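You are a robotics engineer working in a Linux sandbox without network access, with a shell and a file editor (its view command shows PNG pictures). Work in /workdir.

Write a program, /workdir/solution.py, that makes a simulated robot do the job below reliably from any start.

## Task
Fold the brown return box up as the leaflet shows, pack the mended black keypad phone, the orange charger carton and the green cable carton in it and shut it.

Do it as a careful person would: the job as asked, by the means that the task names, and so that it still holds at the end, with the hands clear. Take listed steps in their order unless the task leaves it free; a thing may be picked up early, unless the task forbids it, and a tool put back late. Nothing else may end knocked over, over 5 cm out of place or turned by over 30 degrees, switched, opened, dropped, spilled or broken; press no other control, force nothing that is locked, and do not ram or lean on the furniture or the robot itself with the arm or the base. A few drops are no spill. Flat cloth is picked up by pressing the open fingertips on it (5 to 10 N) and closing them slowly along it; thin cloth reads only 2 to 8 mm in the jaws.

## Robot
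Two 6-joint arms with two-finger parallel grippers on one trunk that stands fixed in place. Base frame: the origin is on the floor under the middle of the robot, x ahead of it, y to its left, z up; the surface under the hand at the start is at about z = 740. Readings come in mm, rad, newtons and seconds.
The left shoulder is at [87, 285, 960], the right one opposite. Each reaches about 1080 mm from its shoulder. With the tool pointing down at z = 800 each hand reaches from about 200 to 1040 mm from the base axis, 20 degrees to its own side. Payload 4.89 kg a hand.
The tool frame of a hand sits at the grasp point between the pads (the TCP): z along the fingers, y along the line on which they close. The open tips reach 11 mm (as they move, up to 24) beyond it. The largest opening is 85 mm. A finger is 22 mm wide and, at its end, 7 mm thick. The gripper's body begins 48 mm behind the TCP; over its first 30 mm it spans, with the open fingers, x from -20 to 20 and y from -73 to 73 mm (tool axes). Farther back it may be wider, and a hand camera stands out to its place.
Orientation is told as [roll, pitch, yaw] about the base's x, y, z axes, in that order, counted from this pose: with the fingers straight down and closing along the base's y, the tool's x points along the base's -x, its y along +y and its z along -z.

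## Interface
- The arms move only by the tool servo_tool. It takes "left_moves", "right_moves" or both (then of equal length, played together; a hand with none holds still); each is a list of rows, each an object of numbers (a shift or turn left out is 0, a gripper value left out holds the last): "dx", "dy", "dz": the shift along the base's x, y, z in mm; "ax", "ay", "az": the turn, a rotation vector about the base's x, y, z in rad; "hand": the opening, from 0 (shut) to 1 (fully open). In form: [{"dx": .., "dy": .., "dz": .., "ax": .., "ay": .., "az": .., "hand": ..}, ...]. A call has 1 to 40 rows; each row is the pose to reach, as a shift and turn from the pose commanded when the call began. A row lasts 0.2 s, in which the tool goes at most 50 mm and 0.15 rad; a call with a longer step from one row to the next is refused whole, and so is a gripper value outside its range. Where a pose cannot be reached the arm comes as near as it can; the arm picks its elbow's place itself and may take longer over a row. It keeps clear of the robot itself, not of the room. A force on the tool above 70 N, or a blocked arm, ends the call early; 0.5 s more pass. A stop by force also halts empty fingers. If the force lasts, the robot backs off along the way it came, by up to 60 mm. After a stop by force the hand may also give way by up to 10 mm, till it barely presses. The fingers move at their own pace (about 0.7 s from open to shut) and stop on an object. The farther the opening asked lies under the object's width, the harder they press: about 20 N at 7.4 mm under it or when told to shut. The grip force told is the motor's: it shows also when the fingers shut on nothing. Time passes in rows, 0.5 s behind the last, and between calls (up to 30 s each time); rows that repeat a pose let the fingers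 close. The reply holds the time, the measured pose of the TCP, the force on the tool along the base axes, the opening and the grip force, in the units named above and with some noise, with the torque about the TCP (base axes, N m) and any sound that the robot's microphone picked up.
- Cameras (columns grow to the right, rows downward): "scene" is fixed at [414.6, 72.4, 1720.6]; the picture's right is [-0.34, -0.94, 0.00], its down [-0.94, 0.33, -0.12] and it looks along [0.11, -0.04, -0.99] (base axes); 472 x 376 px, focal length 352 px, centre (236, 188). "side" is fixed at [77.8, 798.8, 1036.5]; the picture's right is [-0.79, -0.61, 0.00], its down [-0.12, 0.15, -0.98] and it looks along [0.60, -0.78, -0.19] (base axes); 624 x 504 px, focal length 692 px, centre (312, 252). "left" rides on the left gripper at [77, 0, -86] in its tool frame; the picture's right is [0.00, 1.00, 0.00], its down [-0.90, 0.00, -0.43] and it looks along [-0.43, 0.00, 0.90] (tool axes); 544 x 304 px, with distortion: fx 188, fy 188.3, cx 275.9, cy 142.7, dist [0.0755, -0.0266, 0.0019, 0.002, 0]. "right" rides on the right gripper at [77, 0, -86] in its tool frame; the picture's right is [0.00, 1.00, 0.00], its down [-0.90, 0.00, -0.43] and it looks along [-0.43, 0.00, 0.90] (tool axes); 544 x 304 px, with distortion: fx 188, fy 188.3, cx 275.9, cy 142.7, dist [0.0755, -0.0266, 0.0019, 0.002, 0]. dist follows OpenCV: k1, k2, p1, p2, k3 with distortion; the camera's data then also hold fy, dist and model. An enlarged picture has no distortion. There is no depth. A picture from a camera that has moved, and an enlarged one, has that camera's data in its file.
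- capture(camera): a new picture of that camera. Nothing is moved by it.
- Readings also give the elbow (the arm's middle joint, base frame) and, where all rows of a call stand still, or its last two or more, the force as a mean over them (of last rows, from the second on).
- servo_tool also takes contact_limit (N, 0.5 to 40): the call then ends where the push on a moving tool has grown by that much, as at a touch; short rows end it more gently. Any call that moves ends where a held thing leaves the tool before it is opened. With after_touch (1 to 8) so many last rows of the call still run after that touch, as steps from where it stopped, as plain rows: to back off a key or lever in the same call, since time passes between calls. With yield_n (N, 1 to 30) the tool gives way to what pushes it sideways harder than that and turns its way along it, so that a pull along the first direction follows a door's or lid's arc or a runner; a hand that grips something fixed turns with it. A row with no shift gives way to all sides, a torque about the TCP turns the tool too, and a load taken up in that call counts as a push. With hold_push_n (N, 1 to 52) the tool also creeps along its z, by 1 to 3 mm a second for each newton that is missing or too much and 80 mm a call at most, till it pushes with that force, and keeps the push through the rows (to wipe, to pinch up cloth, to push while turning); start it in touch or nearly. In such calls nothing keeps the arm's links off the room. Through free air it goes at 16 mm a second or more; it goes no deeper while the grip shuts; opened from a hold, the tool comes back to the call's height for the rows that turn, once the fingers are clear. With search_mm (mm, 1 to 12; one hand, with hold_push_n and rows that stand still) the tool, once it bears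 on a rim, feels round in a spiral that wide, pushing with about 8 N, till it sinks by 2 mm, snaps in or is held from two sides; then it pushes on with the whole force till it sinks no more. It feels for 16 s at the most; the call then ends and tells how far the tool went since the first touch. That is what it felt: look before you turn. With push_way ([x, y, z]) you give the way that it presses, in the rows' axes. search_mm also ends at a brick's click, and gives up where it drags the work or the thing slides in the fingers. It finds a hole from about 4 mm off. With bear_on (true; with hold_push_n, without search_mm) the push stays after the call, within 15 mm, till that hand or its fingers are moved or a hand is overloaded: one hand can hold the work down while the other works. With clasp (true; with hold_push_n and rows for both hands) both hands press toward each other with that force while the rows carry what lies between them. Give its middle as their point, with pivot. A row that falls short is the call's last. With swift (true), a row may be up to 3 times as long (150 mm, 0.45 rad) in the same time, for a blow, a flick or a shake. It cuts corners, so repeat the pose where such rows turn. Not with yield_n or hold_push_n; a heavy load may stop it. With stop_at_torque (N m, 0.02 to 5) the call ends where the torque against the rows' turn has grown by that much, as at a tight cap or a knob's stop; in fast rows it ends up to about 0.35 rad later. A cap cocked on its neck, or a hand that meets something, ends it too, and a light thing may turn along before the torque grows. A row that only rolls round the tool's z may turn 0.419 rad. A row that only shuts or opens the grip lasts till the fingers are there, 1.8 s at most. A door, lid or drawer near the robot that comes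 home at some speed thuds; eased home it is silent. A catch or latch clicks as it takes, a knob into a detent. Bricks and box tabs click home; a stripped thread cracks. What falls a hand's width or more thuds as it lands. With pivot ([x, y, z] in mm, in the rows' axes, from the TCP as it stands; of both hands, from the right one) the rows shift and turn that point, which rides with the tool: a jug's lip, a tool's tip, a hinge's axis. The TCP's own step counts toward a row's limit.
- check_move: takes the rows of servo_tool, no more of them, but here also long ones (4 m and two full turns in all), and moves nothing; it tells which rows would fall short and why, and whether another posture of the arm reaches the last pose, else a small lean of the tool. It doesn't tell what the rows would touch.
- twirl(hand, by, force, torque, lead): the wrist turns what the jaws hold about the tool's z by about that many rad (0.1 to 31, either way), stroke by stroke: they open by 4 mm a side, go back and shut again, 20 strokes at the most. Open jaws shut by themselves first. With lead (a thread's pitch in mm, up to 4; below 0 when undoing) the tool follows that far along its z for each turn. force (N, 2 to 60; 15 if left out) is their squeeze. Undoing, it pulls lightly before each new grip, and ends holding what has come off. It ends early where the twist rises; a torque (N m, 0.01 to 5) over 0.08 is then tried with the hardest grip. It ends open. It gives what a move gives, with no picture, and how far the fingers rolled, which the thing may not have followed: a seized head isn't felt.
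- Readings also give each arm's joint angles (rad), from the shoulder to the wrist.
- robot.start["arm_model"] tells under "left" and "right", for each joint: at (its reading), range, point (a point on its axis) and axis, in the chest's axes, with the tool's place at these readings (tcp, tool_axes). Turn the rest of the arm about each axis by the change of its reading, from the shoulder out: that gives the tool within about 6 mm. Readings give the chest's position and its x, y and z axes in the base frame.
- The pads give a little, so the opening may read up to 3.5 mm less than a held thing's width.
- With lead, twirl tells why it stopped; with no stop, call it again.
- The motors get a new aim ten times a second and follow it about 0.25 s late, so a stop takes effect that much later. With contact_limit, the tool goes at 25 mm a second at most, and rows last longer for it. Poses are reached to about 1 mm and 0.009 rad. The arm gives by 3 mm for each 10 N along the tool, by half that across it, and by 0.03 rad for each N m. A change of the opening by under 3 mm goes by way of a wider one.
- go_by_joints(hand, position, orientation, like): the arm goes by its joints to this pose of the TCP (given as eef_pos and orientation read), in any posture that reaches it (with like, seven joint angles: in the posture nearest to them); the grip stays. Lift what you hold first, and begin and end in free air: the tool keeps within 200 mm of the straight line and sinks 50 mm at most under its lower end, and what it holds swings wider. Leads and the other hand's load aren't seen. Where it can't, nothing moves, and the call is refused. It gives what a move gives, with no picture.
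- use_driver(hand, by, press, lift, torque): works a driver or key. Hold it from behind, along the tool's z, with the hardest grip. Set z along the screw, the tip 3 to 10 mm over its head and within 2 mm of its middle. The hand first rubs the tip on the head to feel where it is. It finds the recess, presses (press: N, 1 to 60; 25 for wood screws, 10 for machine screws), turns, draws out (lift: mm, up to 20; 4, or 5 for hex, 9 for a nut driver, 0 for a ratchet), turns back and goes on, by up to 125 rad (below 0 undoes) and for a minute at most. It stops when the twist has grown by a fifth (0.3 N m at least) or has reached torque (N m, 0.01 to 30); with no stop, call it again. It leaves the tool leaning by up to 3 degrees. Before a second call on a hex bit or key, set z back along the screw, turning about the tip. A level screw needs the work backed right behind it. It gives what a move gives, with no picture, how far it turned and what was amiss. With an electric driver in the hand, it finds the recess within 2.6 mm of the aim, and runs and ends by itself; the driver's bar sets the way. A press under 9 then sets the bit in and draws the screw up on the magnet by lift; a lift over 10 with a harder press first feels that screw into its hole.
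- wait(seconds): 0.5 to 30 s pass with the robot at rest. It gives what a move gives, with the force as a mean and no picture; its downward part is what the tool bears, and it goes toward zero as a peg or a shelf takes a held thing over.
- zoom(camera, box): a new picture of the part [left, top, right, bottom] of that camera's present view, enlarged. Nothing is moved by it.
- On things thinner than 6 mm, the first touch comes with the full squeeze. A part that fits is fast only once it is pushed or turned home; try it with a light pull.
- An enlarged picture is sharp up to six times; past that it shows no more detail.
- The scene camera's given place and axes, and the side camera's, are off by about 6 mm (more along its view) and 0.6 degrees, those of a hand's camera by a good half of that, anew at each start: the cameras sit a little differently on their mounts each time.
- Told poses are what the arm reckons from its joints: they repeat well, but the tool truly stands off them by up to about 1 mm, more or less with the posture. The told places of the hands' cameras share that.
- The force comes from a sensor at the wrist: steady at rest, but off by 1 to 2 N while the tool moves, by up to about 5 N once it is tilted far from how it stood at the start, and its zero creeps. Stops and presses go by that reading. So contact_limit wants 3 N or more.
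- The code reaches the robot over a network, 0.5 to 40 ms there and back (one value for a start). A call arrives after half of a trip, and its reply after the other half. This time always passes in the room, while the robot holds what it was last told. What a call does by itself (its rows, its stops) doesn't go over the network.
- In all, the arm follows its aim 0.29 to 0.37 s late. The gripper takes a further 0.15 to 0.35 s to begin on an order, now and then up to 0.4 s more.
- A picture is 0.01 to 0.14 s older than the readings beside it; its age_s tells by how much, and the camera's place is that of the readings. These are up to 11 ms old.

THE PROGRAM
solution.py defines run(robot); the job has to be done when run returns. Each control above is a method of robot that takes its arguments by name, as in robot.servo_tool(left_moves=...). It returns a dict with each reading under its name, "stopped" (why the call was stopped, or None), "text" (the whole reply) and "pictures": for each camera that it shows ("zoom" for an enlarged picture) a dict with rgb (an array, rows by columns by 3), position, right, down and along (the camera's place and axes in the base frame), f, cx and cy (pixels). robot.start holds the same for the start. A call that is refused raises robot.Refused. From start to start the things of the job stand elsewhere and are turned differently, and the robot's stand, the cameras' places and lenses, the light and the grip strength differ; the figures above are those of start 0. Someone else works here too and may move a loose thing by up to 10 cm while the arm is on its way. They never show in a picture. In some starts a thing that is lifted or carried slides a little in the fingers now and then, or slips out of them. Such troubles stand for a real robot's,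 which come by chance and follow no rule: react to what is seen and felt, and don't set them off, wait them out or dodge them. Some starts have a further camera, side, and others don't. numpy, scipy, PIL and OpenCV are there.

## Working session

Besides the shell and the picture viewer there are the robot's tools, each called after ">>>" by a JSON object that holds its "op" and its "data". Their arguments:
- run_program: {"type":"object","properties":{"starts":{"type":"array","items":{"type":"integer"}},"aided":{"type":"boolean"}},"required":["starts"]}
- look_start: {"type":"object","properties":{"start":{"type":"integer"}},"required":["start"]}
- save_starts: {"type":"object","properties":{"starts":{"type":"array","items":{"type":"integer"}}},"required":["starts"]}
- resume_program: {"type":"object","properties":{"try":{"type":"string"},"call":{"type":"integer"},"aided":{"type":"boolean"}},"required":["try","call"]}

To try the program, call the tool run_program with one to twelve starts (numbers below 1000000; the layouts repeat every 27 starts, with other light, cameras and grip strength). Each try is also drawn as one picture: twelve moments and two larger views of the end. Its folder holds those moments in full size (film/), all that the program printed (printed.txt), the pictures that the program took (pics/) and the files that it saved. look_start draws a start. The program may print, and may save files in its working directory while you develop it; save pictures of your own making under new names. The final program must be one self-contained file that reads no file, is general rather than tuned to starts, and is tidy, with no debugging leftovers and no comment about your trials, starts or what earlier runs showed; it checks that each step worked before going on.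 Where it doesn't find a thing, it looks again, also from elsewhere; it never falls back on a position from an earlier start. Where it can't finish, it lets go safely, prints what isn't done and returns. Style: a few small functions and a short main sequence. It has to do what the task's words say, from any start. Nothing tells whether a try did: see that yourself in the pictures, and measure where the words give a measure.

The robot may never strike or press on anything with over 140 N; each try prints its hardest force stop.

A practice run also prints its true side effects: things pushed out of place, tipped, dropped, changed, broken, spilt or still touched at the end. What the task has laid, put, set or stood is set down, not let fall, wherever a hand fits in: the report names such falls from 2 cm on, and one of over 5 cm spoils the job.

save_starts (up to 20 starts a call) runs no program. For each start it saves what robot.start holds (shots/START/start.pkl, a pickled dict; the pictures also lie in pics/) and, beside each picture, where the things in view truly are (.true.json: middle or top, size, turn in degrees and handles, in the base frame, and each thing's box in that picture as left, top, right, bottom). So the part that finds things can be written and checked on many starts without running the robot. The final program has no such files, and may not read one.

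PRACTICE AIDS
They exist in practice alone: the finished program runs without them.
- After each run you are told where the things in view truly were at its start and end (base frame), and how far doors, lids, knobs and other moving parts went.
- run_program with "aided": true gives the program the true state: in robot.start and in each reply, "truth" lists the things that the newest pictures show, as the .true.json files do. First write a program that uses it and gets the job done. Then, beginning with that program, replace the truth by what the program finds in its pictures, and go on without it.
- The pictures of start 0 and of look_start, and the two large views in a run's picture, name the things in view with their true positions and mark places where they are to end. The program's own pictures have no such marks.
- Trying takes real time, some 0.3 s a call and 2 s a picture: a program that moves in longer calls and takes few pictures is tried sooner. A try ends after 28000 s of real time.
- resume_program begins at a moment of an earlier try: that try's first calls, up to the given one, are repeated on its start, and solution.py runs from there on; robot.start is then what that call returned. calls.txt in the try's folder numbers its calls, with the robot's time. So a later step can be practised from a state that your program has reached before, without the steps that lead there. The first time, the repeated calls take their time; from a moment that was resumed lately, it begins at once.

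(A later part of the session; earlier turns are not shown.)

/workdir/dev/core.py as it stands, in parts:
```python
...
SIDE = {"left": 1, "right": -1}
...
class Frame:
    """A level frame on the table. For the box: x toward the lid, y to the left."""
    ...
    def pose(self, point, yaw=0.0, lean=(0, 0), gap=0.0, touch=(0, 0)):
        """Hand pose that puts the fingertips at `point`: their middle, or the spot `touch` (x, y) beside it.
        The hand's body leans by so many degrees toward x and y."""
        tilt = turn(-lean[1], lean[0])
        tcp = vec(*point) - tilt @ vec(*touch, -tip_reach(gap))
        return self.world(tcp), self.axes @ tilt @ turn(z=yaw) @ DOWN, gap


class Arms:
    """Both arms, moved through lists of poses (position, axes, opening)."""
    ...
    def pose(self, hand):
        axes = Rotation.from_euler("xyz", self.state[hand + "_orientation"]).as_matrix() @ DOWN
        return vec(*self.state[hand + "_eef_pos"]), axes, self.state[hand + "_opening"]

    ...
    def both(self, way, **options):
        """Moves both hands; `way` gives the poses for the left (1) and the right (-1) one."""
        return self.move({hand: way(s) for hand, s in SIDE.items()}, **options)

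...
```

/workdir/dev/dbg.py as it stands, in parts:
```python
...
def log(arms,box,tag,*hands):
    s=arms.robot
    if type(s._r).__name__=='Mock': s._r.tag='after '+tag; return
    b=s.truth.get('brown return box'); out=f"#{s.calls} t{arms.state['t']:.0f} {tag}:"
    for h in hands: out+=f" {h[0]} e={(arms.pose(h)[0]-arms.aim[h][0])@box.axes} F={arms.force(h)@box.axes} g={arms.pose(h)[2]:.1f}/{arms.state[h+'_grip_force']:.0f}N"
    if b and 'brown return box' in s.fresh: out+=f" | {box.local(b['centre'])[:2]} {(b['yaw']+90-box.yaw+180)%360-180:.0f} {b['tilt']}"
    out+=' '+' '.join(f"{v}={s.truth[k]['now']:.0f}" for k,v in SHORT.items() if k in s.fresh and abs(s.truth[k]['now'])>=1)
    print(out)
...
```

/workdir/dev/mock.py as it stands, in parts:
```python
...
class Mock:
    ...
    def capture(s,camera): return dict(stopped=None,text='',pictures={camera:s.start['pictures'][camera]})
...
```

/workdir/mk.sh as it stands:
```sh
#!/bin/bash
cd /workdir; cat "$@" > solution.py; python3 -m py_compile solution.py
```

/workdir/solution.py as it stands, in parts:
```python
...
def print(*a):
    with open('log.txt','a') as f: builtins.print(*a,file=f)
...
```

View /workdir/pics/m.png

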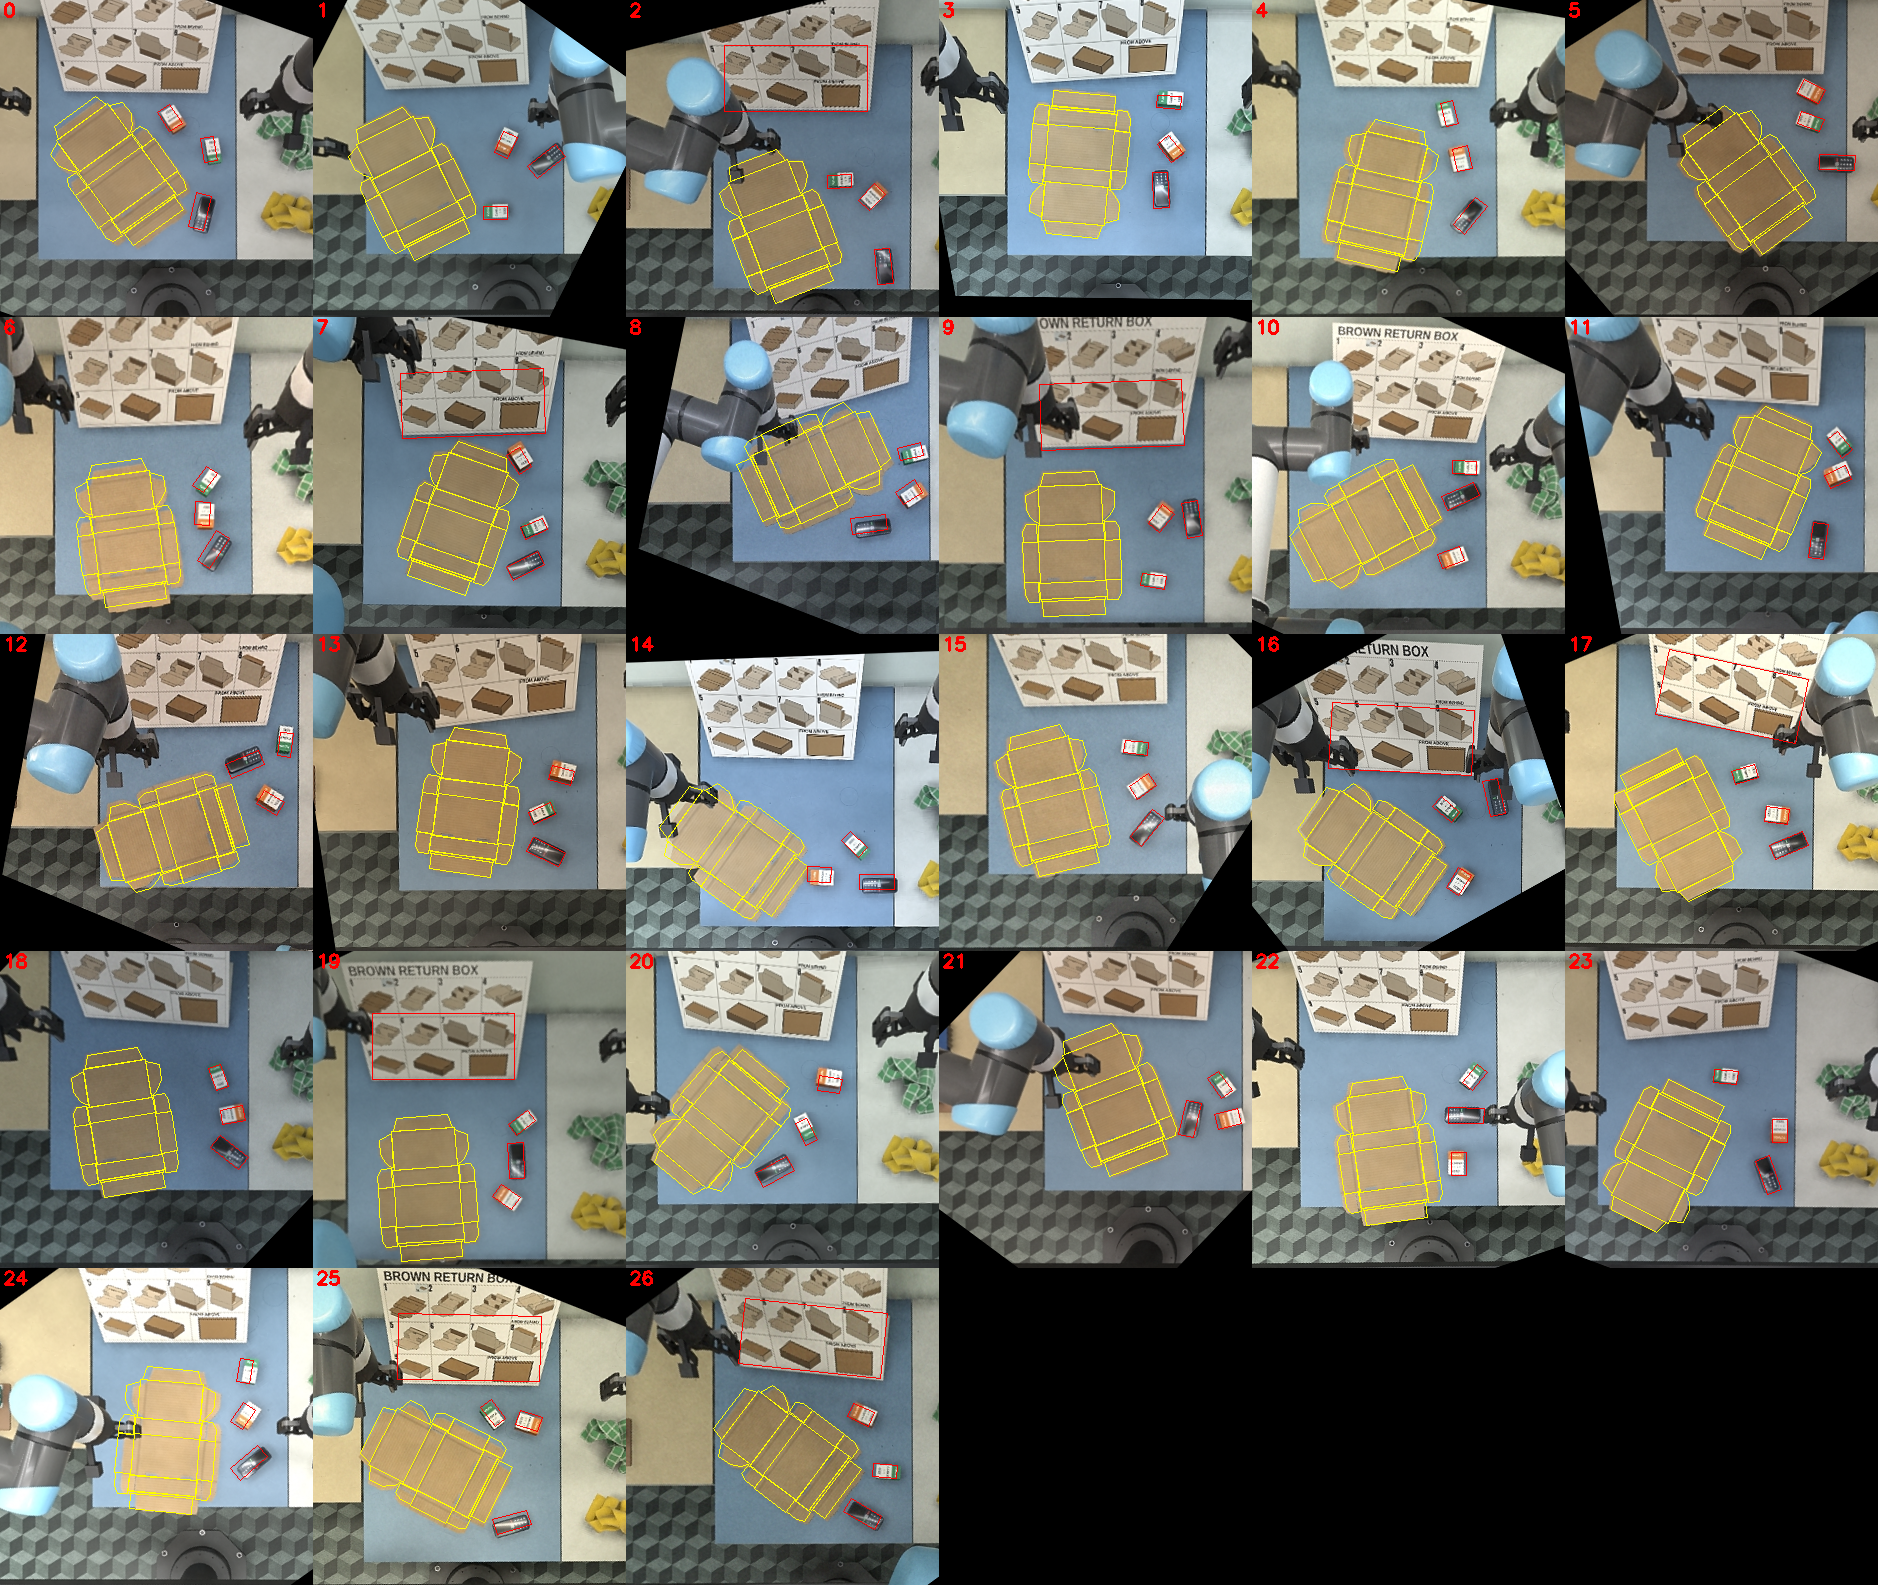

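```bash
cd /workdir && cat > dev/m5.py <<'E'
import pickle
def run(robot):
    arms=Arms(robot); base=Frame((0,0,740),0); out=[]
    def snap(tag,hands=SIDE):
        for h in hands:
            r=robot.capture(camera=h); out.append(dict(tag=tag,hand=h,pic=r['pictures'][h],pose=arms.pose(h),truth=r.get('truth')))
    arms.both(lambda s:[base.pose((530,50+170*s,310),-90*s,(0,-8*s))])
    snap('survey')
    print('grip',arms.state['left_grip_force'],arms.state['right_grip_force'])
    arms.both(lambda s:[base.pose((530,50+150*s,170),0)])
    snap('low0')
    arms.both(lambda s:[base.pose((500,50+170*s,170),60*s)])
    snap('low60')
    pickle.dump(out,open('views.pkl','wb'))
E
./mk.sh dev/core.py dev/m5.py; cat > /tmp/d5.py <<'E'
import sys; sys.path.insert(0,'/workdir/dev')
from mock import *
import os; os.chdir('/tmp')
G={}; exec(open('/workdir/solution.py').read(),G)
for n in range(27):
    m=Mock(n,None,False); print(n,m.start['left_eef_pos'],m.start['right_eef_pos'],m.start['chest position']); G['run'](m); print('   ',m.worst,m.t)
E
python3 /tmp/d5.py | grep -v grip | paste - - | cut -c1-200
```

```text
0 [678.9, 405.3, 986.3] [641.8, -157.5, 1062.4] [0.0, 0.1, 959.7]	    (np.float64(155.96455336118274), '') 7.900000000000003
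1 [563.9, 329.3, 983.9] [618.5, -193.8, 1032.8] [0.2, -0.1, 960.2]	    (np.float64(155.77866550811862), '') 7.900000000000003
2 [553.3, 90.0, 1016.6] [661.4, -332.4, 1067.6] [0.0, 0.0, 960.1]	    (np.float64(156.21658227675766), '') 7.900000000000003
3 [609.5, 274.8, 1029.4] [648.1, -333.7, 980.3] [0.2, -0.0, 960.1]	    (np.float64(155.94809721444645), '') 7.900000000000003
4 [685.1, 315.5, 1054.3] [622.3, -191.1, 1045.1] [0.0, -0.1, 960.1]	    (np.float64(155.96413896939302), '') 7.900000000000003
5 [644.1, 56.5, 979.7] [608.6, -355.2, 1015.9] [-0.0, 0.1, 960.0]	    (np.float64(155.96731438286776), '') 7.900000000000003
6 [606.6, 304.6, 1043.9] [537.7, -158.0, 1065.5] [0.0, -0.1, 959.9]	    (np.float64(155.9654697468784), '') 7.900000000000003
7 [667.9, 215.2, 1058.2] [563.7, -262.3, 1080.0] [0.0, 0.2, 960.0]	    (np.float64(155.88065342211564), '') 7.900000000000003
8 [605.7, 88.1, 1037.6] [550.4, -368.4, 1047.6] [-0.1, -0.1, 959.8]	    (np.float64(156.36466700012173), '') 7.900000000000003
9 [540.9, 147.7, 1077.0] [687.9, -257.3, 1046.2] [-0.0, -0.1, 960.0]	    (np.float64(156.05337617826655), '') 7.900000000000003
10 [587.3, 264.5, 1004.9] [539.5, -150.2, 1024.4] [-0.1, -0.1, 960.2]	    (np.float64(156.2165259225403), '') 7.900000000000003
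11 [557.6, 53.1, 1064.6] [554.7, -465.0, 991.2] [-0.0, 0.0, 960.0]	    (np.float64(156.05980569789781), '') 7.900000000000003
12 [551.5, 100.2, 1040.9] [604.8, -447.6, 1024.4] [-0.0, -0.0, 960.0]	    (np.float64(156.13460093305733), '') 7.900000000000003
13 [609.3, 131.6, 1059.7] [665.3, -349.7, 1056.1] [0.1, 0.0, 959.8]	    (np.float64(156.32665216512174), '') 7.900000000000003
14 [508.0, 237.7, 1045.6] [671.8, -281.2, 980.0] [-0.1, 0.0, 959.8]	    (np.float64(155.9651703897912), '') 7.900000000000003
15 [673.9, 353.9, 1069.5] [514.4, -222.6, 1011.9] [0.1, 0.0, 959.9]	    (np.float64(155.96439321834887), '') 7.900000000000003
16 [528.3, 187.2, 1039.2] [534.3, -169.3, 1002.7] [-0.1, -0.1, 960.2]	    (np.float64(155.9651888886569), '') 7.900000000000003
17 [676.0, 432.8, 1005.6] [643.8, -132.7, 983.4] [0.1, 0.0, 960.0]	    (np.float64(155.796108227031), '') 7.900000000000003
18 [700.4, 241.9, 1016.3] [656.1, -342.8, 998.7] [-0.1, -0.0, 959.9]	    (np.float64(156.15086167476574), '') 7.900000000000003
19 [695.3, 342.7, 992.4] [652.7, -282.1, 992.0] [0.1, -0.1, 960.0]	    (np.float64(155.88273722819466), '') 7.900000000000003
20 [515.0, 347.5, 1035.8] [647.5, -179.7, 1062.0] [-0.1, 0.0, 960.1]	    (np.float64(156.05225028725766), '') 7.900000000000003
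21 [664.9, 52.7, 989.8] [558.4, -462.1, 1070.8] [0.2, -0.0, 959.9]	    (np.float64(156.04686408092712), '') 7.900000000000003
22 [631.9, 292.3, 1064.1] [524.8, -199.6, 1021.3] [-0.0, 0.0, 960.0]	    (np.float64(156.23320978920785), '') 7.900000000000003
23 [535.9, 383.4, 1022.0] [570.8, -210.0, 1031.3] [0.1, 0.1, 960.0]	    (np.float64(155.9674374036465), '') 7.900000000000003
24 [548.6, 114.2, 1017.2] [557.6, -311.4, 1005.2] [0.0, 0.0, 960.0]	    (np.float64(155.96533589952284), '') 7.900000000000003
25 [630.8, 276.1, 1037.2] [628.1, -281.7, 991.1] [-0.0, -0.1, 959.9]	    (np.float64(155.75529345178578), '') 7.900000000000003
26 [670.2, 140.8, 994.4] [631.9, -455.8, 1076.9] [-0.0, 0.0, 960.2]	    (np.float64(156.13408750365898), '') 7.900000000000003
```

>>> {"op": "run_program", "data": {"starts": [0,8,14,18,7], "aided": true}}

```text
start 0: the program ran to its end; ended at 8 s after 9 calls; force stops 0; side effects: none; picture: runs/034_start0/film.png
truly, at the start (base frame, mm): brown return box middle [541.0, 148.0, 741.0], turned -54.0 degrees; mended black keypad phone middle [458.0, -68.0, 748.0], turned -104.0 degrees; brown return box inside top [542.0, 149.0, 743.0], turned -54.0 degrees; orange charger carton middle [733.0, 21.0, 752.0], turned 122.0 degrees; green cable carton middle [641.0, -94.0, 749.0], turned 99.0 degrees; brown return box left lid wing middle [611.0, 335.0, 741.0], turned to 0.0 degrees (shut 90.0, open 0.0); brown return box lid flap middle [735.0, 291.0, 741.0], turned to 0.0 degrees (shut 90.0, open 0.0); brown return box lid middle [674.0, 246.0, 741.0], turned to -0.0 degrees (shut 90.0, open 0.0); brown return box left back ear middle [538.0, 295.0, 741.0], turned to 0.0 degrees (shut 90.0, open 0.0); brown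 return box back wall middle [609.0, 198.0, 741.0], turned to -0.0 degrees (shut 90.0, open 0.0); green bench cloth middle [674.0, -326.0, 765.0], its own corners [[594.0, -311.0, 755.0], [591.0, -386.0, 745.0], [638.0, -369.0, 767.0], [699.0, -216.0, 741.0]], 22% lying open; brown return box right lid wing middle [741.0, 160.0, 741.0], turned to 0.0 degrees (shut 90.0, open 0.0); brown return box left side middle [469.0, 244.0, 741.0], turned to 0.0 degrees (shut 90.0, open 0.0); teal port panel middle [657.0, 687.0, 760.0], turned -90.0 degrees; brown return box right front ear middle [542.0, -1.0, 741.0], turned to -0.0 degrees (shut 90.0, open 0.0); brown return box right side middle [612.0, 51.0, 741.0], turned to 0.0 degrees (shut 90.0, open 0.0)
truly, at the end (base frame, mm): brown return box middle [541.0, 148.0, 741.0], turned -54.0 degrees; mended black keypad phone middle [458.0, -68.0, 748.0], turned -104.0 degrees; brown return box inside top [542.0, 149.0, 743.0], turned -54.0 degrees; orange charger carton middle [733.0, 21.0, 752.0], turned 122.0 degrees; green cable carton middle [641.0, -94.0, 749.0], turned 99.0 degrees; brown return box left side middle [469.0, 244.0, 741.0], turned to 0.0 degrees (shut 90.0, open 0.0); brown return box left back ear middle [538.0, 295.0, 741.0], turned to 0.0 degrees (shut 90.0, open 0.0); brown return box left front ear middle [399.0, 192.0, 741.0], turned to -0.0 degrees (shut 90.0, open 0.0); brown return box back wall middle [609.0, 198.0, 741.0], turned to -0.0 degrees (shut 90.0, open 0.0); brown return box front wall middle [472.0, 97.0, 741.0], turned to -0.0 degrees (shut 90.0, open 0.0); brown return box right front ear middle [542.0, -1.0, 741.0], turned to -0.0 degrees (shut 90.0, open 0.0); brown return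 box wall top middle [451.0, 81.0, 741.0], turned to -0.0 degrees (shut 90.0, open 0.0); brown return box left lid wing middle [611.0, 335.0, 741.0], turned to 0.0 degrees (shut 90.0, open 0.0); brown return box inner wall middle [429.0, 65.0, 741.0], turned to -0.0 degrees (shut 90.0, open 0.0); brown return box lid middle [674.0, 246.0, 741.0], turned to -0.0 degrees (shut 90.0, open 0.0); yellow polishing cloth middle [453.0, -322.0, 760.0], its own corners [[527.0, -271.0, 741.0], [510.0, -364.0, 743.0], [388.0, -398.0, 741.0], [474.0, -259.0, 750.0]], 24% lying open
truly, parts that move: brown return box left lid wing turns from 90 (shut) to 0 (open) degrees: 0 at the start, 0 to 0 on the way, 0 at the end; brown return box lid flap turns from 90 (shut) to 0 (open) degrees: 0 at the start, 0 to 0 on the way, 0 at the end; brown return box lid turns from 90 (shut) to 0 (open) degrees: -0 at the start, -0 to -0 on the way, -0 at the end; brown return box left back ear turns from 90 (shut) to 0 (open) degrees: 0 at the start, 0 to 0 on the way, 0 at the end; brown return box back wall turns from 90 (shut) to 0 (open) degrees: -0 at the start, -0 to -0 on the way, -0 at the end; brown return box right lid wing turns from 90 (shut) to 0 (open) degrees: 0 at the start, 0 to 0 on the way, 0 at the end; brown return box left side turns from 90 (shut) to 0 (open) degrees: 0 at the start, 0 to 0 on the way, 0 at the end; brown return box right front ear turns from 90 (shut) to 0 (open) degrees: -0 at the start, -0 to -0 on the way, -0 at the end
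grip 15.7 15.2

start 8: the program ran to its end; ended at 8 s after 9 calls; force stops 0; side effects: none; picture: runs/034_start8/film.png
truly, at the start (base frame, mm): brown return box middle [627.0, 10.0, 741.0], turned -156.0 degrees; mended black keypad phone middle [471.0, -195.0, 748.0], turned -172.0 degrees; brown return box inside top [627.0, 9.0, 743.0], turned -156.0 degrees; orange charger carton middle [565.0, -313.0, 752.0], turned -147.0 degrees; green cable carton middle [684.0, -317.0, 749.0], turned 14.0 degrees; brown return box front wall middle [592.0, 89.0, 741.0], turned to -0.0 degrees (shut 90.0, open 0.0); brown return box wall top middle [582.0, 113.0, 741.0], turned to -0.0 degrees (shut 90.0, open 0.0); brown return box inner wall middle [571.0, 137.0, 741.0], turned to -0.0 degrees (shut 90.0, open 0.0); brown return box left front ear middle [701.0, 139.0, 741.0], turned to -0.0 degrees (shut 90.0, open 0.0); brown return box right front ear middle [482.0, 42.0, 741.0], turned to -0.0 degrees (shut 90.0, open 0.0); brown return box left side middle [737.0, 59.0, 741.0], turned to 0.0 degrees (shut 90.0, open 0.0); yellow polishing cloth middle [503.0, -522.0, 760.0], its own corners [[578.0, -471.0, 741.0], [560.0, -563.0, 743.0], [438.0, -597.0, 741.0], [525.0, -459.0, 750.0]], 24% lying open; brown return box right side middle [516.0, -38.0, 741.0], turned to 0.0 degrees (shut 90.0, open 0.0); brown return box back wall middle [661.0, -68.0, 741.0], turned to -0.0 degrees (shut 90.0, open 0.0); brown return box left back ear middle [770.0, -19.0, 741.0], turned to 0.0 degrees (shut 90.0, open 0.0); brown return box right lid wing middle [594.0, -187.0, 741.0], turned to 0.0 degrees (shut 90.0, open 0.0)
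truly, at the end (base frame, mm): brown return box middle [627.0, 10.0, 741.0], turned -156.0 degrees; mended black keypad phone middle [471.0, -195.0, 748.0], turned -172.0 degrees; brown return box inside top [627.0, 9.0, 743.0], turned -156.0 degrees; orange charger carton middle [565.0, -313.0, 752.0], turned -147.0 degrees; green cable carton middle [684.0, -317.0, 749.0], turned 14.0 degrees; brown return box right back ear middle [551.0, -115.0, 741.0], turned to 0.0 degrees (shut 90.0, open 0.0); brown return box right side middle [516.0, -38.0, 741.0], turned to 0.0 degrees (shut 90.0, open 0.0); brown return box inner wall middle [571.0, 137.0, 741.0], turned to -0.0 degrees (shut 90.0, open 0.0); brown return box right lid wing middle [594.0, -187.0, 741.0], turned to 0.0 degrees (shut 90.0, open 0.0); brown return box wall top middle [582.0, 113.0, 741.0], turned to -0.0 degrees (shut 90.0, open 0.0); brown return box front wall middle [592.0, 89.0, 741.0], turned to -0.0 degrees (shut 90.0, open 0.0); brown return box right front ear middle [482.0, 42.0, 741.0], turned to -0.0 degrees (shut 90.0, open 0.0); brown return box back wall middle [661.0, -68.0, 741.0], turned to -0.0 degrees (shut 90.0, open 0.0); brown return box lid middle [693.0, -141.0, 741.0], turned to -0.0 degrees (shut 90.0, open 0.0); brown return box left front ear middle [701.0, 139.0, 741.0], turned to -0.0 degrees (shut 90.0, open 0.0); brown return box lid flap middle [723.0, -210.0, 741.0], turned to 0.0 degrees (shut 90.0, open 0.0)
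truly, parts that move: brown return box front wall turns from 90 (shut) to 0 (open) degrees: -0 at the start, -0 to -0 on the way, -0 at the end; brown return box wall top turns from 90 (shut) to 0 (open) degrees: -0 at the start, -0 to -0 on the way, -0 at the end; brown return box inner wall turns from 90 (shut) to 0 (open) degrees: -0 at the start, -0 to -0 on the way, -0 at the end; brown return box left front ear turns from 90 (shut) to 0 (open) degrees: -0 at the start, -0 to -0 on the way, -0 at the end; brown return box right front ear turns from 90 (shut) to 0 (open) degrees: -0 at the start, -0 to -0 on the way, -0 at the end; brown return box left side turns from 90 (shut) to 0 (open) degrees: 0 at the start, 0 to 0 on the way, 0 at the end; brown return box right side turns from 90 (shut) to 0 (open) degrees: 0 at the start, 0 to 0 on the way, 0 at the end; brown return box back wall turns from 90 (shut) to 0 (open) degrees: -0 at the start, -0 to -0 on the way, -0 at the end
grip 16.7 15.7

start 14: the program ran to its end; ended at 9 s after 9 calls; force stops 0; side effects: none; picture: runs/034_start14/film.png
truly, at the start (base frame, mm): brown return box middle [418.0, 168.0, 741.0], turned -36.0 degrees; mended black keypad phone middle [350.0, -219.0, 748.0], turned -180.0 degrees; brown return box inside top [419.0, 170.0, 743.0], turned -36.0 degrees; orange charger carton middle [372.0, -48.0, 752.0], turned -3.0 degrees; green cable carton middle [462.0, -153.0, 749.0], turned 136.0 degrees; green bench cloth middle [574.0, -426.0, 765.0], its own corners [[494.0, -411.0, 755.0], [491.0, -486.0, 745.0], [538.0, -469.0, 767.0], [599.0, -316.0, 741.0]], 22% lying open; brown return box back wall middle [467.0, 238.0, 741.0], turned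 to 0.0 degrees (shut 90.0, open 0.0); brown return box lid middle [514.0, 303.0, 741.0], turned to 0.0 degrees (shut 90.0, open 0.0); brown return box right back ear middle [565.0, 167.0, 741.0], turned to 0.0 degrees (shut 90.0, open 0.0); brown return box right lid wing middle [604.0, 241.0, 741.0], turned to 0.0 degrees (shut 90.0, open 0.0); brown return box lid flap middle [558.0, 364.0, 741.0], turned to 0.0 degrees (shut 90.0, open 0.0); brown return box right side middle [515.0, 98.0, 741.0], turned to 0.0 degrees (shut 90.0, open 0.0); brown return box left lid wing middle [427.0, 369.0, 741.0], turned to 0.0 degrees (shut 90.0, open 0.0); brown return box left back ear middle [370.0, 307.0, 741.0], turned to 0.0 degrees (shut 90.0, open 0.0); brown return box left side middle [320.0, 238.0, 741.0], turned to 0.0 degrees (shut 90.0, open 0.0); brown return box front wall middle [368.0, 99.0, 741.0], turned to -0.0 degrees (shut 90.0, open 0.0)
truly, at the end (base frame, mm): brown return box middle [418.0, 168.0, 741.0], turned -36.0 degrees; mended black keypad phone middle [350.0, -219.0, 748.0], turned -180.0 degrees; brown return box inside top [419.0, 170.0, 743.0], turned -36.0 degrees; orange charger carton middle [372.0, -48.0, 752.0], turned -3.0 degrees; green cable carton middle [462.0, -153.0, 749.0], turned 136.0 degrees; brown return box back wall middle [467.0, 238.0, 741.0], turned to 0.0 degrees (shut 90.0, open 0.0); brown return box right back ear middle [565.0, 167.0, 741.0], turned to 0.0 degrees (shut 90.0, open 0.0); brown return box lid middle [514.0, 303.0, 741.0], turned to 0.0 degrees (shut 90.0, open 0.0); brown return box right lid wing middle [604.0, 241.0, 741.0], turned to 0.0 degrees (shut 90.0, open 0.0); brown return box right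 side middle [515.0, 98.0, 741.0], turned to 0.0 degrees (shut 90.0, open 0.0); brown return box right front ear middle [464.0, 27.0, 741.0], turned to -0.0 degrees (shut 90.0, open 0.0); brown return box lid flap middle [558.0, 364.0, 741.0], turned to 0.0 degrees (shut 90.0, open 0.0); brown return box left back ear middle [370.0, 307.0, 741.0], turned to 0.0 degrees (shut 90.0, open 0.0); brown return box left lid wing middle [427.0, 369.0, 741.0], turned to 0.0 degrees (shut 90.0, open 0.0); brown return box front wall middle [368.0, 99.0, 741.0], turned to -0.0 degrees (shut 90.0, open 0.0); brown return box left side middle [320.0, 238.0, 741.0], turned to 0.0 degrees (shut 90.0, open 0.0)
truly, parts that move: brown return box back wall turns from 90 (shut) to 0 (open) degrees: 0 at the start, 0 to 0 on the way, 0 at the end; brown return box lid turns from 90 (shut) to 0 (open) degrees: 0 at the start, 0 to 0 on the way, 0 at the end; brown return box right back ear turns from 90 (shut) to 0 (open) degrees: 0 at the start, 0 to 0 on the way, 0 at the end; brown return box right lid wing turns from 90 (shut) to 0 (open) degrees: 0 at the start, 0 to 0 on the way, 0 at the end; brown return box lid flap turns from 90 (shut) to 0 (open) degrees: 0 at the start, 0 to 0 on the way, 0 at the end; brown return box right side turns from 90 (shut) to 0 (open) degrees: 0 at the start, 0 to 0 on the way, 0 at the end; brown return box left lid wing turns from 90 (shut) to 0 (open) degrees: 0 at the start, 0 to 0 on the way, 0 at the end; brown return box left back ear turns from 90 (shut) to 0 (open) degrees: 0 at the start, 0 to 0 on the way, 0 at the end
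grip 35.5 23.9

start 18: the program ran to its end; ended at 9 s after 9 calls; force stops 0; side effects: none; picture: runs/034_start18/film.png
truly, at the start (base frame, mm): brown return box middle [528.0, 149.0, 741.0], turned -81.0 degrees; mended black keypad phone middle [488.0, -155.0, 748.0], turned -39.0 degrees; brown return box inside top [529.0, 149.0, 743.0], turned -81.0 degrees; orange charger carton middle [597.0, -165.0, 752.0], turned -169.0 degrees; green cable carton middle [708.0, -123.0, 749.0], turned -70.0 degrees; green bench cloth middle [724.0, -376.0, 765.0], its own corners [[644.0, -361.0, 755.0], [642.0, -436.0, 745.0], [688.0, -418.0, 767.0], [749.0, -266.0, 741.0]], 22% lying open; brown return box left lid wing middle [677.0, 283.0, 741.0], turned to 0.0 degrees (shut 90.0, open 0.0); brown return box lid middle [691.0, 175.0, 741.0], turned to -0.0 degrees (shut 90.0, open 0.0); yellow polishing cloth middle [503.0, -372.0, 760.0], its own corners [[578.0, -321.0, 741.0], [560.0, -413.0, 743.0], [438.0, -447.0, 741.0], [525.0, -309.0, 750.0]], 24% lying open; brown return box lid flap middle [766.0, 186.0, 741.0], turned to 0.0 degrees (shut 90.0, open 0.0); brown return box left back ear middle [593.0, 281.0, 741.0], turned to 0.0 degrees (shut 90.0, open 0.0); brown return box back wall middle [612.0, 162.0, 741.0], turned to -0.0 degrees (shut 90.0, open 0.0); small white spray middle [668.0, -555.0, 798.0], turned -90.0 degrees; brown return box right lid wing middle [711.0, 67.0, 741.0], turned to 0.0 degrees (shut 90.0, open 0.0); brown return box left side middle [509.0, 268.0, 741.0], turned to 0.0 degrees (shut 90.0, open 0.0); brown return box right back ear middle [630.0, 44.0, 741.0], turned to 0.0 degrees (shut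 90.0, open 0.0)
truly, at the end (base frame, mm): brown return box middle [528.0, 149.0, 741.0], turned -81.0 degrees; mended black keypad phone middle [488.0, -155.0, 748.0], turned -39.0 degrees; brown return box inside top [529.0, 149.0, 743.0], turned -81.0 degrees; orange charger carton middle [597.0, -165.0, 752.0], turned -169.0 degrees; green cable carton middle [708.0, -123.0, 749.0], turned -70.0 degrees; brown return box left side middle [509.0, 268.0, 741.0], turned to 0.0 degrees (shut 90.0, open 0.0); brown return box left front ear middle [423.0, 254.0, 741.0], turned to -0.0 degrees (shut 90.0, open 0.0); brown return box front wall middle [443.0, 136.0, 741.0], turned to -0.0 degrees (shut 90.0, open 0.0); brown return box left back ear middle [593.0, 281.0, 741.0], turned to 0.0 degrees (shut 90.0, open 0.0); brown return box wall top middle [417.0, 132.0, 741.0], turned to -0.0 degrees (shut 90.0, open 0.0); brown return box back wall middle [612.0, 162.0, 741.0], turned to -0.0 degrees (shut 90.0, open 0.0); brown return box right front ear middle [460.0, 17.0, 741.0], turned to -0.0 degrees (shut 90.0, open 0.0); brown return box inner wall middle [391.0, 128.0, 741.0], turned to -0.0 degrees (shut 90.0, open 0.0); brown return box right side middle [546.0, 30.0, 741.0], turned to 0.0 degrees (shut 90.0, open 0.0); brown return box left lid wing middle [677.0, 283.0, 741.0], turned to 0.0 degrees (shut 90.0, open 0.0); brown return box lid middle [691.0, 175.0, 741.0], turned to -0.0 degrees (shut 90.0, open 0.0)
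truly, parts that move: brown return box left lid wing turns from 90 (shut) to 0 (open) degrees: 0 at the start, 0 to 0 on the way, 0 at the end; brown return box lid turns from 90 (shut) to 0 (open) degrees: -0 at the start, -0 to -0 on the way, -0 at the end; brown return box lid flap turns from 90 (shut) to 0 (open) degrees: 0 at the start, 0 to 0 on the way, 0 at the end; brown return box left back ear turns from 90 (shut) to 0 (open) degrees: 0 at the start, 0 to 0 on the way, 0 at the end; brown return box back wall turns from 90 (shut) to 0 (open) degrees: -0 at the start, -0 to -0 on the way, -0 at the end; brown return box right lid wing turns from 90 (shut) to 0 (open) degrees: 0 at the start, 0 to 0 on the way, 0 at the end; brown return box left side turns from 90 (shut) to 0 (open) degrees: 0 at the start, 0 to 0 on the way, 0 at the end; brown return box right back ear turns from 90 (shut) to 0 (open) degrees: 0 at the start, 0 to 0 on the way, 0 at the end
grip 27.0 29.7

start 7: the program ran to its end; ended at 8 s after 9 calls; force stops 0; side effects: none; picture: runs/034_start7/film.png
truly, at the start (base frame, mm): brown return box middle [443.0, 105.0, 741.0], turned -109.0 degrees; mended black keypad phone middle [348.0, -105.0, 748.0], turned 27.0 degrees; brown return box inside top [444.0, 105.0, 743.0], turned -109.0 degrees; orange charger carton middle [657.0, -86.0, 752.0], turned -57.0 degrees; green cable carton middle [457.0, -130.0, 749.0], turned 24.0 degrees; brown return box left lid wing middle [637.0, 153.0, 741.0], turned to 0.0 degrees (shut 90.0, open 0.0); box folding leaflet middle [825.0, 50.0, 873.0], turned -88.0 degrees; brown return box left back ear middle [562.0, 191.0, 741.0], turned to 0.0 degrees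 (shut 90.0, open 0.0); green bench cloth middle [574.0, -376.0, 765.0], its own corners [[494.0, -361.0, 755.0], [491.0, -436.0, 745.0], [538.0, -419.0, 767.0], [599.0, -266.0, 741.0]], 22% lying open; brown return box lid middle [599.0, 51.0, 741.0], turned to -0.0 degrees (shut 90.0, open 0.0); brown return box left side middle [482.0, 219.0, 741.0], turned to 0.0 degrees (shut 90.0, open 0.0); brown return box lid flap middle [670.0, 26.0, 741.0], turned to 0.0 degrees (shut 90.0, open 0.0); brown return box back wall middle [523.0, 77.0, 741.0], turned to -0.0 degrees (shut 90.0, open 0.0); brown return box right lid wing middle [565.0, -53.0, 741.0], turned to 0.0 degrees (shut 90.0, open 0.0); yellow polishing cloth middle [353.0, -372.0, 760.0], its own corners [[427.0, -321.0, 741.0], [410.0, -414.0, 743.0], [288.0, -448.0, 741.0], [374.0, -309.0, 750.0]], 24% lying open; brown return box right back ear middle [483.0, -36.0, 741.0], turned to 0.0 degrees (shut 90.0, open 0.0)
truly, at the end (base frame, mm): brown return box middle [443.0, 105.0, 741.0], turned -109.0 degrees; mended black keypad phone middle [348.0, -105.0, 748.0], turned 27.0 degrees; brown return box inside top [444.0, 105.0, 743.0], turned -109.0 degrees; orange charger carton middle [657.0, -86.0, 752.0], turned -57.0 degrees; green cable carton middle [457.0, -130.0, 749.0], turned 24.0 degrees; brown return box left side middle [482.0, 219.0, 741.0], turned to 0.0 degrees (shut 90.0, open 0.0); brown return box left back ear middle [562.0, 191.0, 741.0], turned to 0.0 degrees (shut 90.0, open 0.0); brown return box right back ear middle [483.0, -36.0, 741.0], turned to 0.0 degrees (shut 90.0, open 0.0); brown return box right lid wing middle [565.0, -53.0, 741.0], turned to 0.0 degrees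 (shut 90.0, open 0.0); brown return box left front ear middle [399.0, 247.0, 741.0], turned to -0.0 degrees (shut 90.0, open 0.0); brown return box back wall middle [523.0, 77.0, 741.0], turned to -0.0 degrees (shut 90.0, open 0.0); brown return box right side middle [403.0, -8.0, 741.0], turned to 0.0 degrees (shut 90.0, open 0.0); brown return box left lid wing middle [637.0, 153.0, 741.0], turned to 0.0 degrees (shut 90.0, open 0.0); brown return box front wall middle [362.0, 133.0, 741.0], turned to -0.0 degrees (shut 90.0, open 0.0); brown return box wall top middle [337.0, 142.0, 741.0], turned to -0.0 degrees (shut 90.0, open 0.0); brown return box lid middle [599.0, 51.0, 741.0], turned to -0.0 degrees (shut 90.0, open 0.0)
truly, parts that move: brown return box left lid wing turns from 90 (shut) to 0 (open) degrees: 0 at the start, 0 to 0 on the way, 0 at the end; brown return box left back ear turns from 90 (shut) to 0 (open) degrees: 0 at the start, 0 to 0 on the way, 0 at the end; brown return box lid turns from 90 (shut) to 0 (open) degrees: -0 at the start, -0 to -0 on the way, -0 at the end; brown return box left side turns from 90 (shut) to 0 (open) degrees: 0 at the start, 0 to 0 on the way, 0 at the end; brown return box lid flap turns from 90 (shut) to 0 (open) degrees: 0 at the start, 0 to 0 on the way, 0 at the end; brown return box back wall turns from 90 (shut) to 0 (open) degrees: -0 at the start, -0 to -0 on the way, -0 at the end; brown return box right lid wing turns from 90 (shut) to 0 (open) degrees: 0 at the start, 0 to 0 on the way, 0 at the end; brown return box right back ear turns from 90 (shut) to 0 (open) degrees: 0 at the start, 0 to 0 on the way, 0 at the end
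grip 33.0 31.6
```

```bash
cd /workdir
python3 - <<'E'
import pickle,numpy as np,cv2
rows=[]
for n in (0,8,14):
    V=pickle.load(open(f'runs/034_start{n}/views.pkl','rb'))
    rows.append(np.hstack([v['pic']['rgb'] if v['pic']['rgb'].shape[:2]==(304,544) else cv2.resize(v['pic']['rgb'],(544,304)) for v in V[:3]]))
    print(n,[(v['pic']['rgb'].shape,round(v['pic']['f'])) for v in V[:2]], {k:v for k,v in V[0]['pic'].items() if k!='rgb'})
cv2.imwrite('pics/m.png',np.vstack(rows)[...,::-1])
import glob,json
for n in range(27):
    s=pickle.load(open(f'shots/{n}/start.pkl','rb'))['pictures']
    print(n,[(s[h]['rgb'].shape[:2],round(s[h]['f']),s[h].get('model')) for h in ('left','right')],end='; ')
E
```

```text
0 [((304, 544, 3), 188), ((304, 544, 3), 188)] {'position': array([ 529.8,  280.3, 1168.3]), 'right': array([ 1.e+00, -1.e-03, -6.e-04]), 'down': array([-7.000e-04, -9.545e-01,  2.983e-01]), 'along': array([-9.000e-04, -2.983e-01, -9.545e-01]), 'f': 188.0, 'cx': 275.9, 'cy': 142.7, 'fy': 188.3, 'dist': array([ 0.0755, -0.0266,  0.0019,  0.002 ,  0.    ]), 'model': 'radial', 'age_s': 0.021}
8 [((304, 544, 3), 188), ((304, 544, 3), 188)] {'position': array([ 529.7,  280.9, 1169.3]), 'right': array([ 1.    , -0.0039,  0.0026]), 'down': array([-0.0045, -0.9542,  0.2993]), 'along': array([ 0.0012, -0.2993, -0.9542]), 'f': 188.0, 'cx': 275.9, 'cy': 142.7, 'fy': 188.3, 'dist': array([ 0.0755, -0.0266,  0.0019,  0.002 ,  0.    ]), 'model': 'radial', 'age_s': 0.051}
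14 [((304, 544, 3), 188), ((304, 544, 3), 188)] {'position': array([ 530.4,  281.4, 1168.8]), 'right': array([ 1.    , -0.002 , -0.0015]), 'down': array([-0.0015, -0.954 ,  0.3   ]), 'along': array([-0.0021, -0.3   , -0.954 ]), 'f': 188.0, 'cx': 275.9, 'cy': 142.7, 'fy': 188.3, 'dist': array([ 0.0755, -0.0266,  0.0019,  0.002 ,  0.    ]), 'model': 'radial', 'age_s': 0.082}
0 [((304, 544), 188, 'radial'), ((304, 544), 188, 'radial')]; 1 [((304, 544), 188, 'radial'), ((304, 544), 188, 'radial')]; 2 [((304, 544), 188, 'radial'), ((304, 544), 188, 'radial')]; 3 [((304, 544), 188, 'radial'), ((304, 544), 188, 'radial')]; 4 [((304, 544), 188, 'radial'), ((304, 544), 188, 'radial')]; 5 [((304, 544), 188, 'radial'), ((304, 544), 188, 'radial')]; 6 [((304, 544), 188, 'radial'), ((304, 544), 188, 'radial')]; 7 [((304, 544), 188, 'radial'), ((304, 544), 188, 'radial')]; 8 [((304, 544), 188, 'radial'), ((304, 544), 188, 'radial')]; 9 [((304, 544), 188, 'radial'), ((304, 544), 188, 'radial')]; 10 [((304, 544), 188, 'radial'), ((304, 544), 188, 'radial')]; 11 [((304, 544), 188, 'radial'), ((304, 544), 188, 'radial')]; 12 [((304, 544), 188, 'radial'), ((304, 544), 188, 'radial')]; 13 [((304, 544), 188, 'radial'), ((304, 544), 188, 'radial')]; 14 [((304, 544), 188, 'radial'), ((304, 544), 188, 'radial')]; 15 [((304, 544), 188, 'radial'), ((304, 544), 188, 'radial')]; 16 [((304, 544), 188, 'radial'), ((304, 544), 188, 'radial')]; 17 [((304, 544), 188, 'radial'), ((304, 544), 188, 'radial')]; 18 [((304, 544), 188, 'radial'), ((304, 544), 188, 'radial')]; 19 [((304, 544), 188, 'radial'), ((304, 544), 188, 'radial')]; 20 [((304, 544), 188, 'radial'), ((304, 544), 188, 'radial')]; 21 [((304, 544), 188, 'radial'), ((304, 544), 188, 'radial')]; 22 [((304, 544), 188, 'radial'), ((304, 544), 188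, 'radial')]; 23 [((304, 544), 188, 'radial'), ((304, 544), 188, 'radial')]; 24 [((304, 544), 188, 'radial'), ((304, 544), 188, 'radial')]; 25 [((304, 544), 188, 'radial'), ((304, 544), 188, 'radial')]; 26 [((304, 544), 188, 'radial'), ((304, 544), 188, 'radial')]; 
```

View /workdir/pics/m.png

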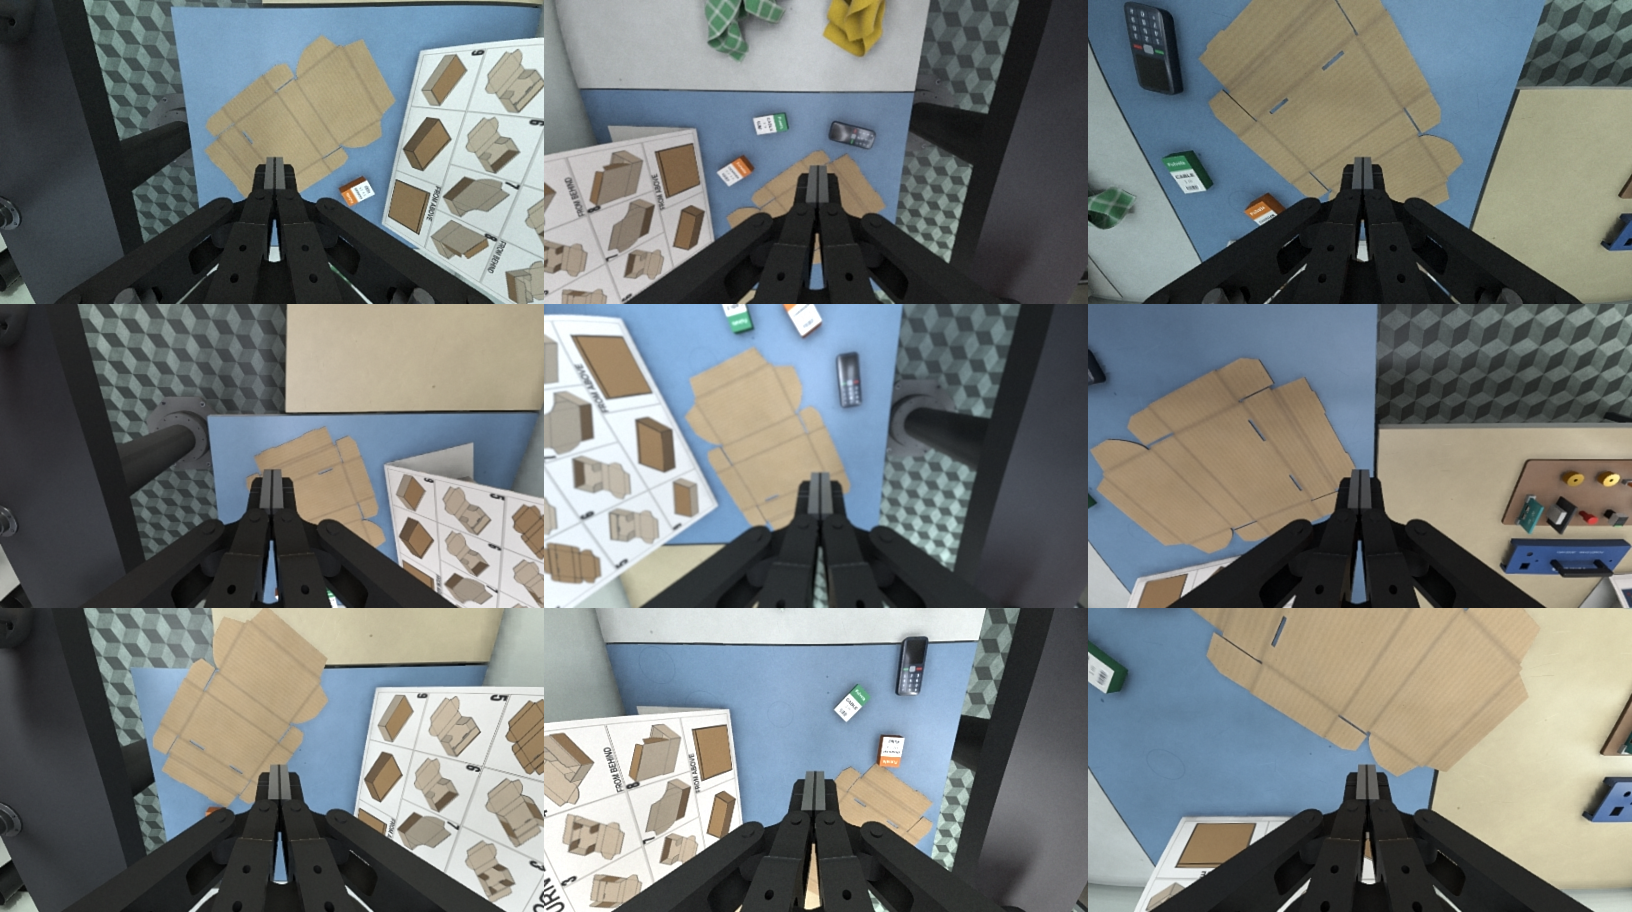

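```bash
cd /workdir && cat > /tmp/col.py <<'E'
import pickle,numpy as np,cv2,json
def feats(rgb):
    L=np.log(cv2.GaussianBlur(rgb.astype('f4'),(0,0),0.7)+4)
    return np.dstack([L[...,0]-L[...,2],2*L[...,1]-L[...,0]-L[...,2],L.mean(2)])
def proj(c,P):
    d=np.array(P,float)-c['position']; q=np.stack([d@c['right'],d@c['down'],d@c['along']],-1).reshape(-1,3)
    K=np.array([[c['f'],0,c['cx']],[0,c.get('fy',c['f']),c['cy']],[0,0,1]])
    return cv2.projectPoints(q,np.zeros(3),np.zeros(3),K,np.array(c.get('dist',np.zeros(5)),float))[0][:,0],q[:,2]
out=[]
np.set_printoptions(precision=2,suppress=True,linewidth=200)
S={k:[] for k in ('table','card','orange','green','phone')}
for n in range(27):
    s=pickle.load(open(f'shots/{n}/start.pkl','rb'))['pictures']
    for h in ('left','right','scene'):
        F=feats(s[h]['rgb']); m=(F[...,0]<-0.25)&(F[...,2]>3.9)&(np.abs(F[...,1])<0.3)
        if m.mean()<0.02: continue
        t=np.median(F[m],0); S['table'].append(t); D=F-t
        for k,mm in (('card',(D[...,0]>0.85)&(D[...,0]<1.4)&(np.abs(D[...,1])<.4)&(D[...,2]>-0.6)),):
            if mm.mean()>0.03: S[k].append(np.median(D[mm],0))
        if h=='right' and n in (0,3,6,9,12,18,22,25):
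            out.append(np.hstack([s[h]['rgb'],np.clip(np.dstack([D[...,0]*100+60,D[...,1]*150+100,D[...,2]*100+150]),0,255).astype('u1')]))
for k in ('table','card'):
    a=np.array(S[k]); print(k,len(a),np.percentile(a,[0,5,50,95,100],axis=0).T)
cv2.imwrite('pics/m.png',np.vstack([np.hstack(out[i:i+2]) for i in range(0,len(out)-1,2)])[...,::-1])
E
python3 /tmp/col.py
```

```text
table 77 [[-0.54 -0.46 -0.35 -0.27 -0.26]
 [ 0.01  0.02  0.07  0.15  0.24]
 [ 4.64  4.7   4.95  5.14  5.22]]
card 4 [[ 0.88  0.88  0.9   0.95  0.95]
 [-0.07 -0.07 -0.04 -0.03 -0.03]
 [-0.38 -0.35 -0.16 -0.05 -0.03]]
```

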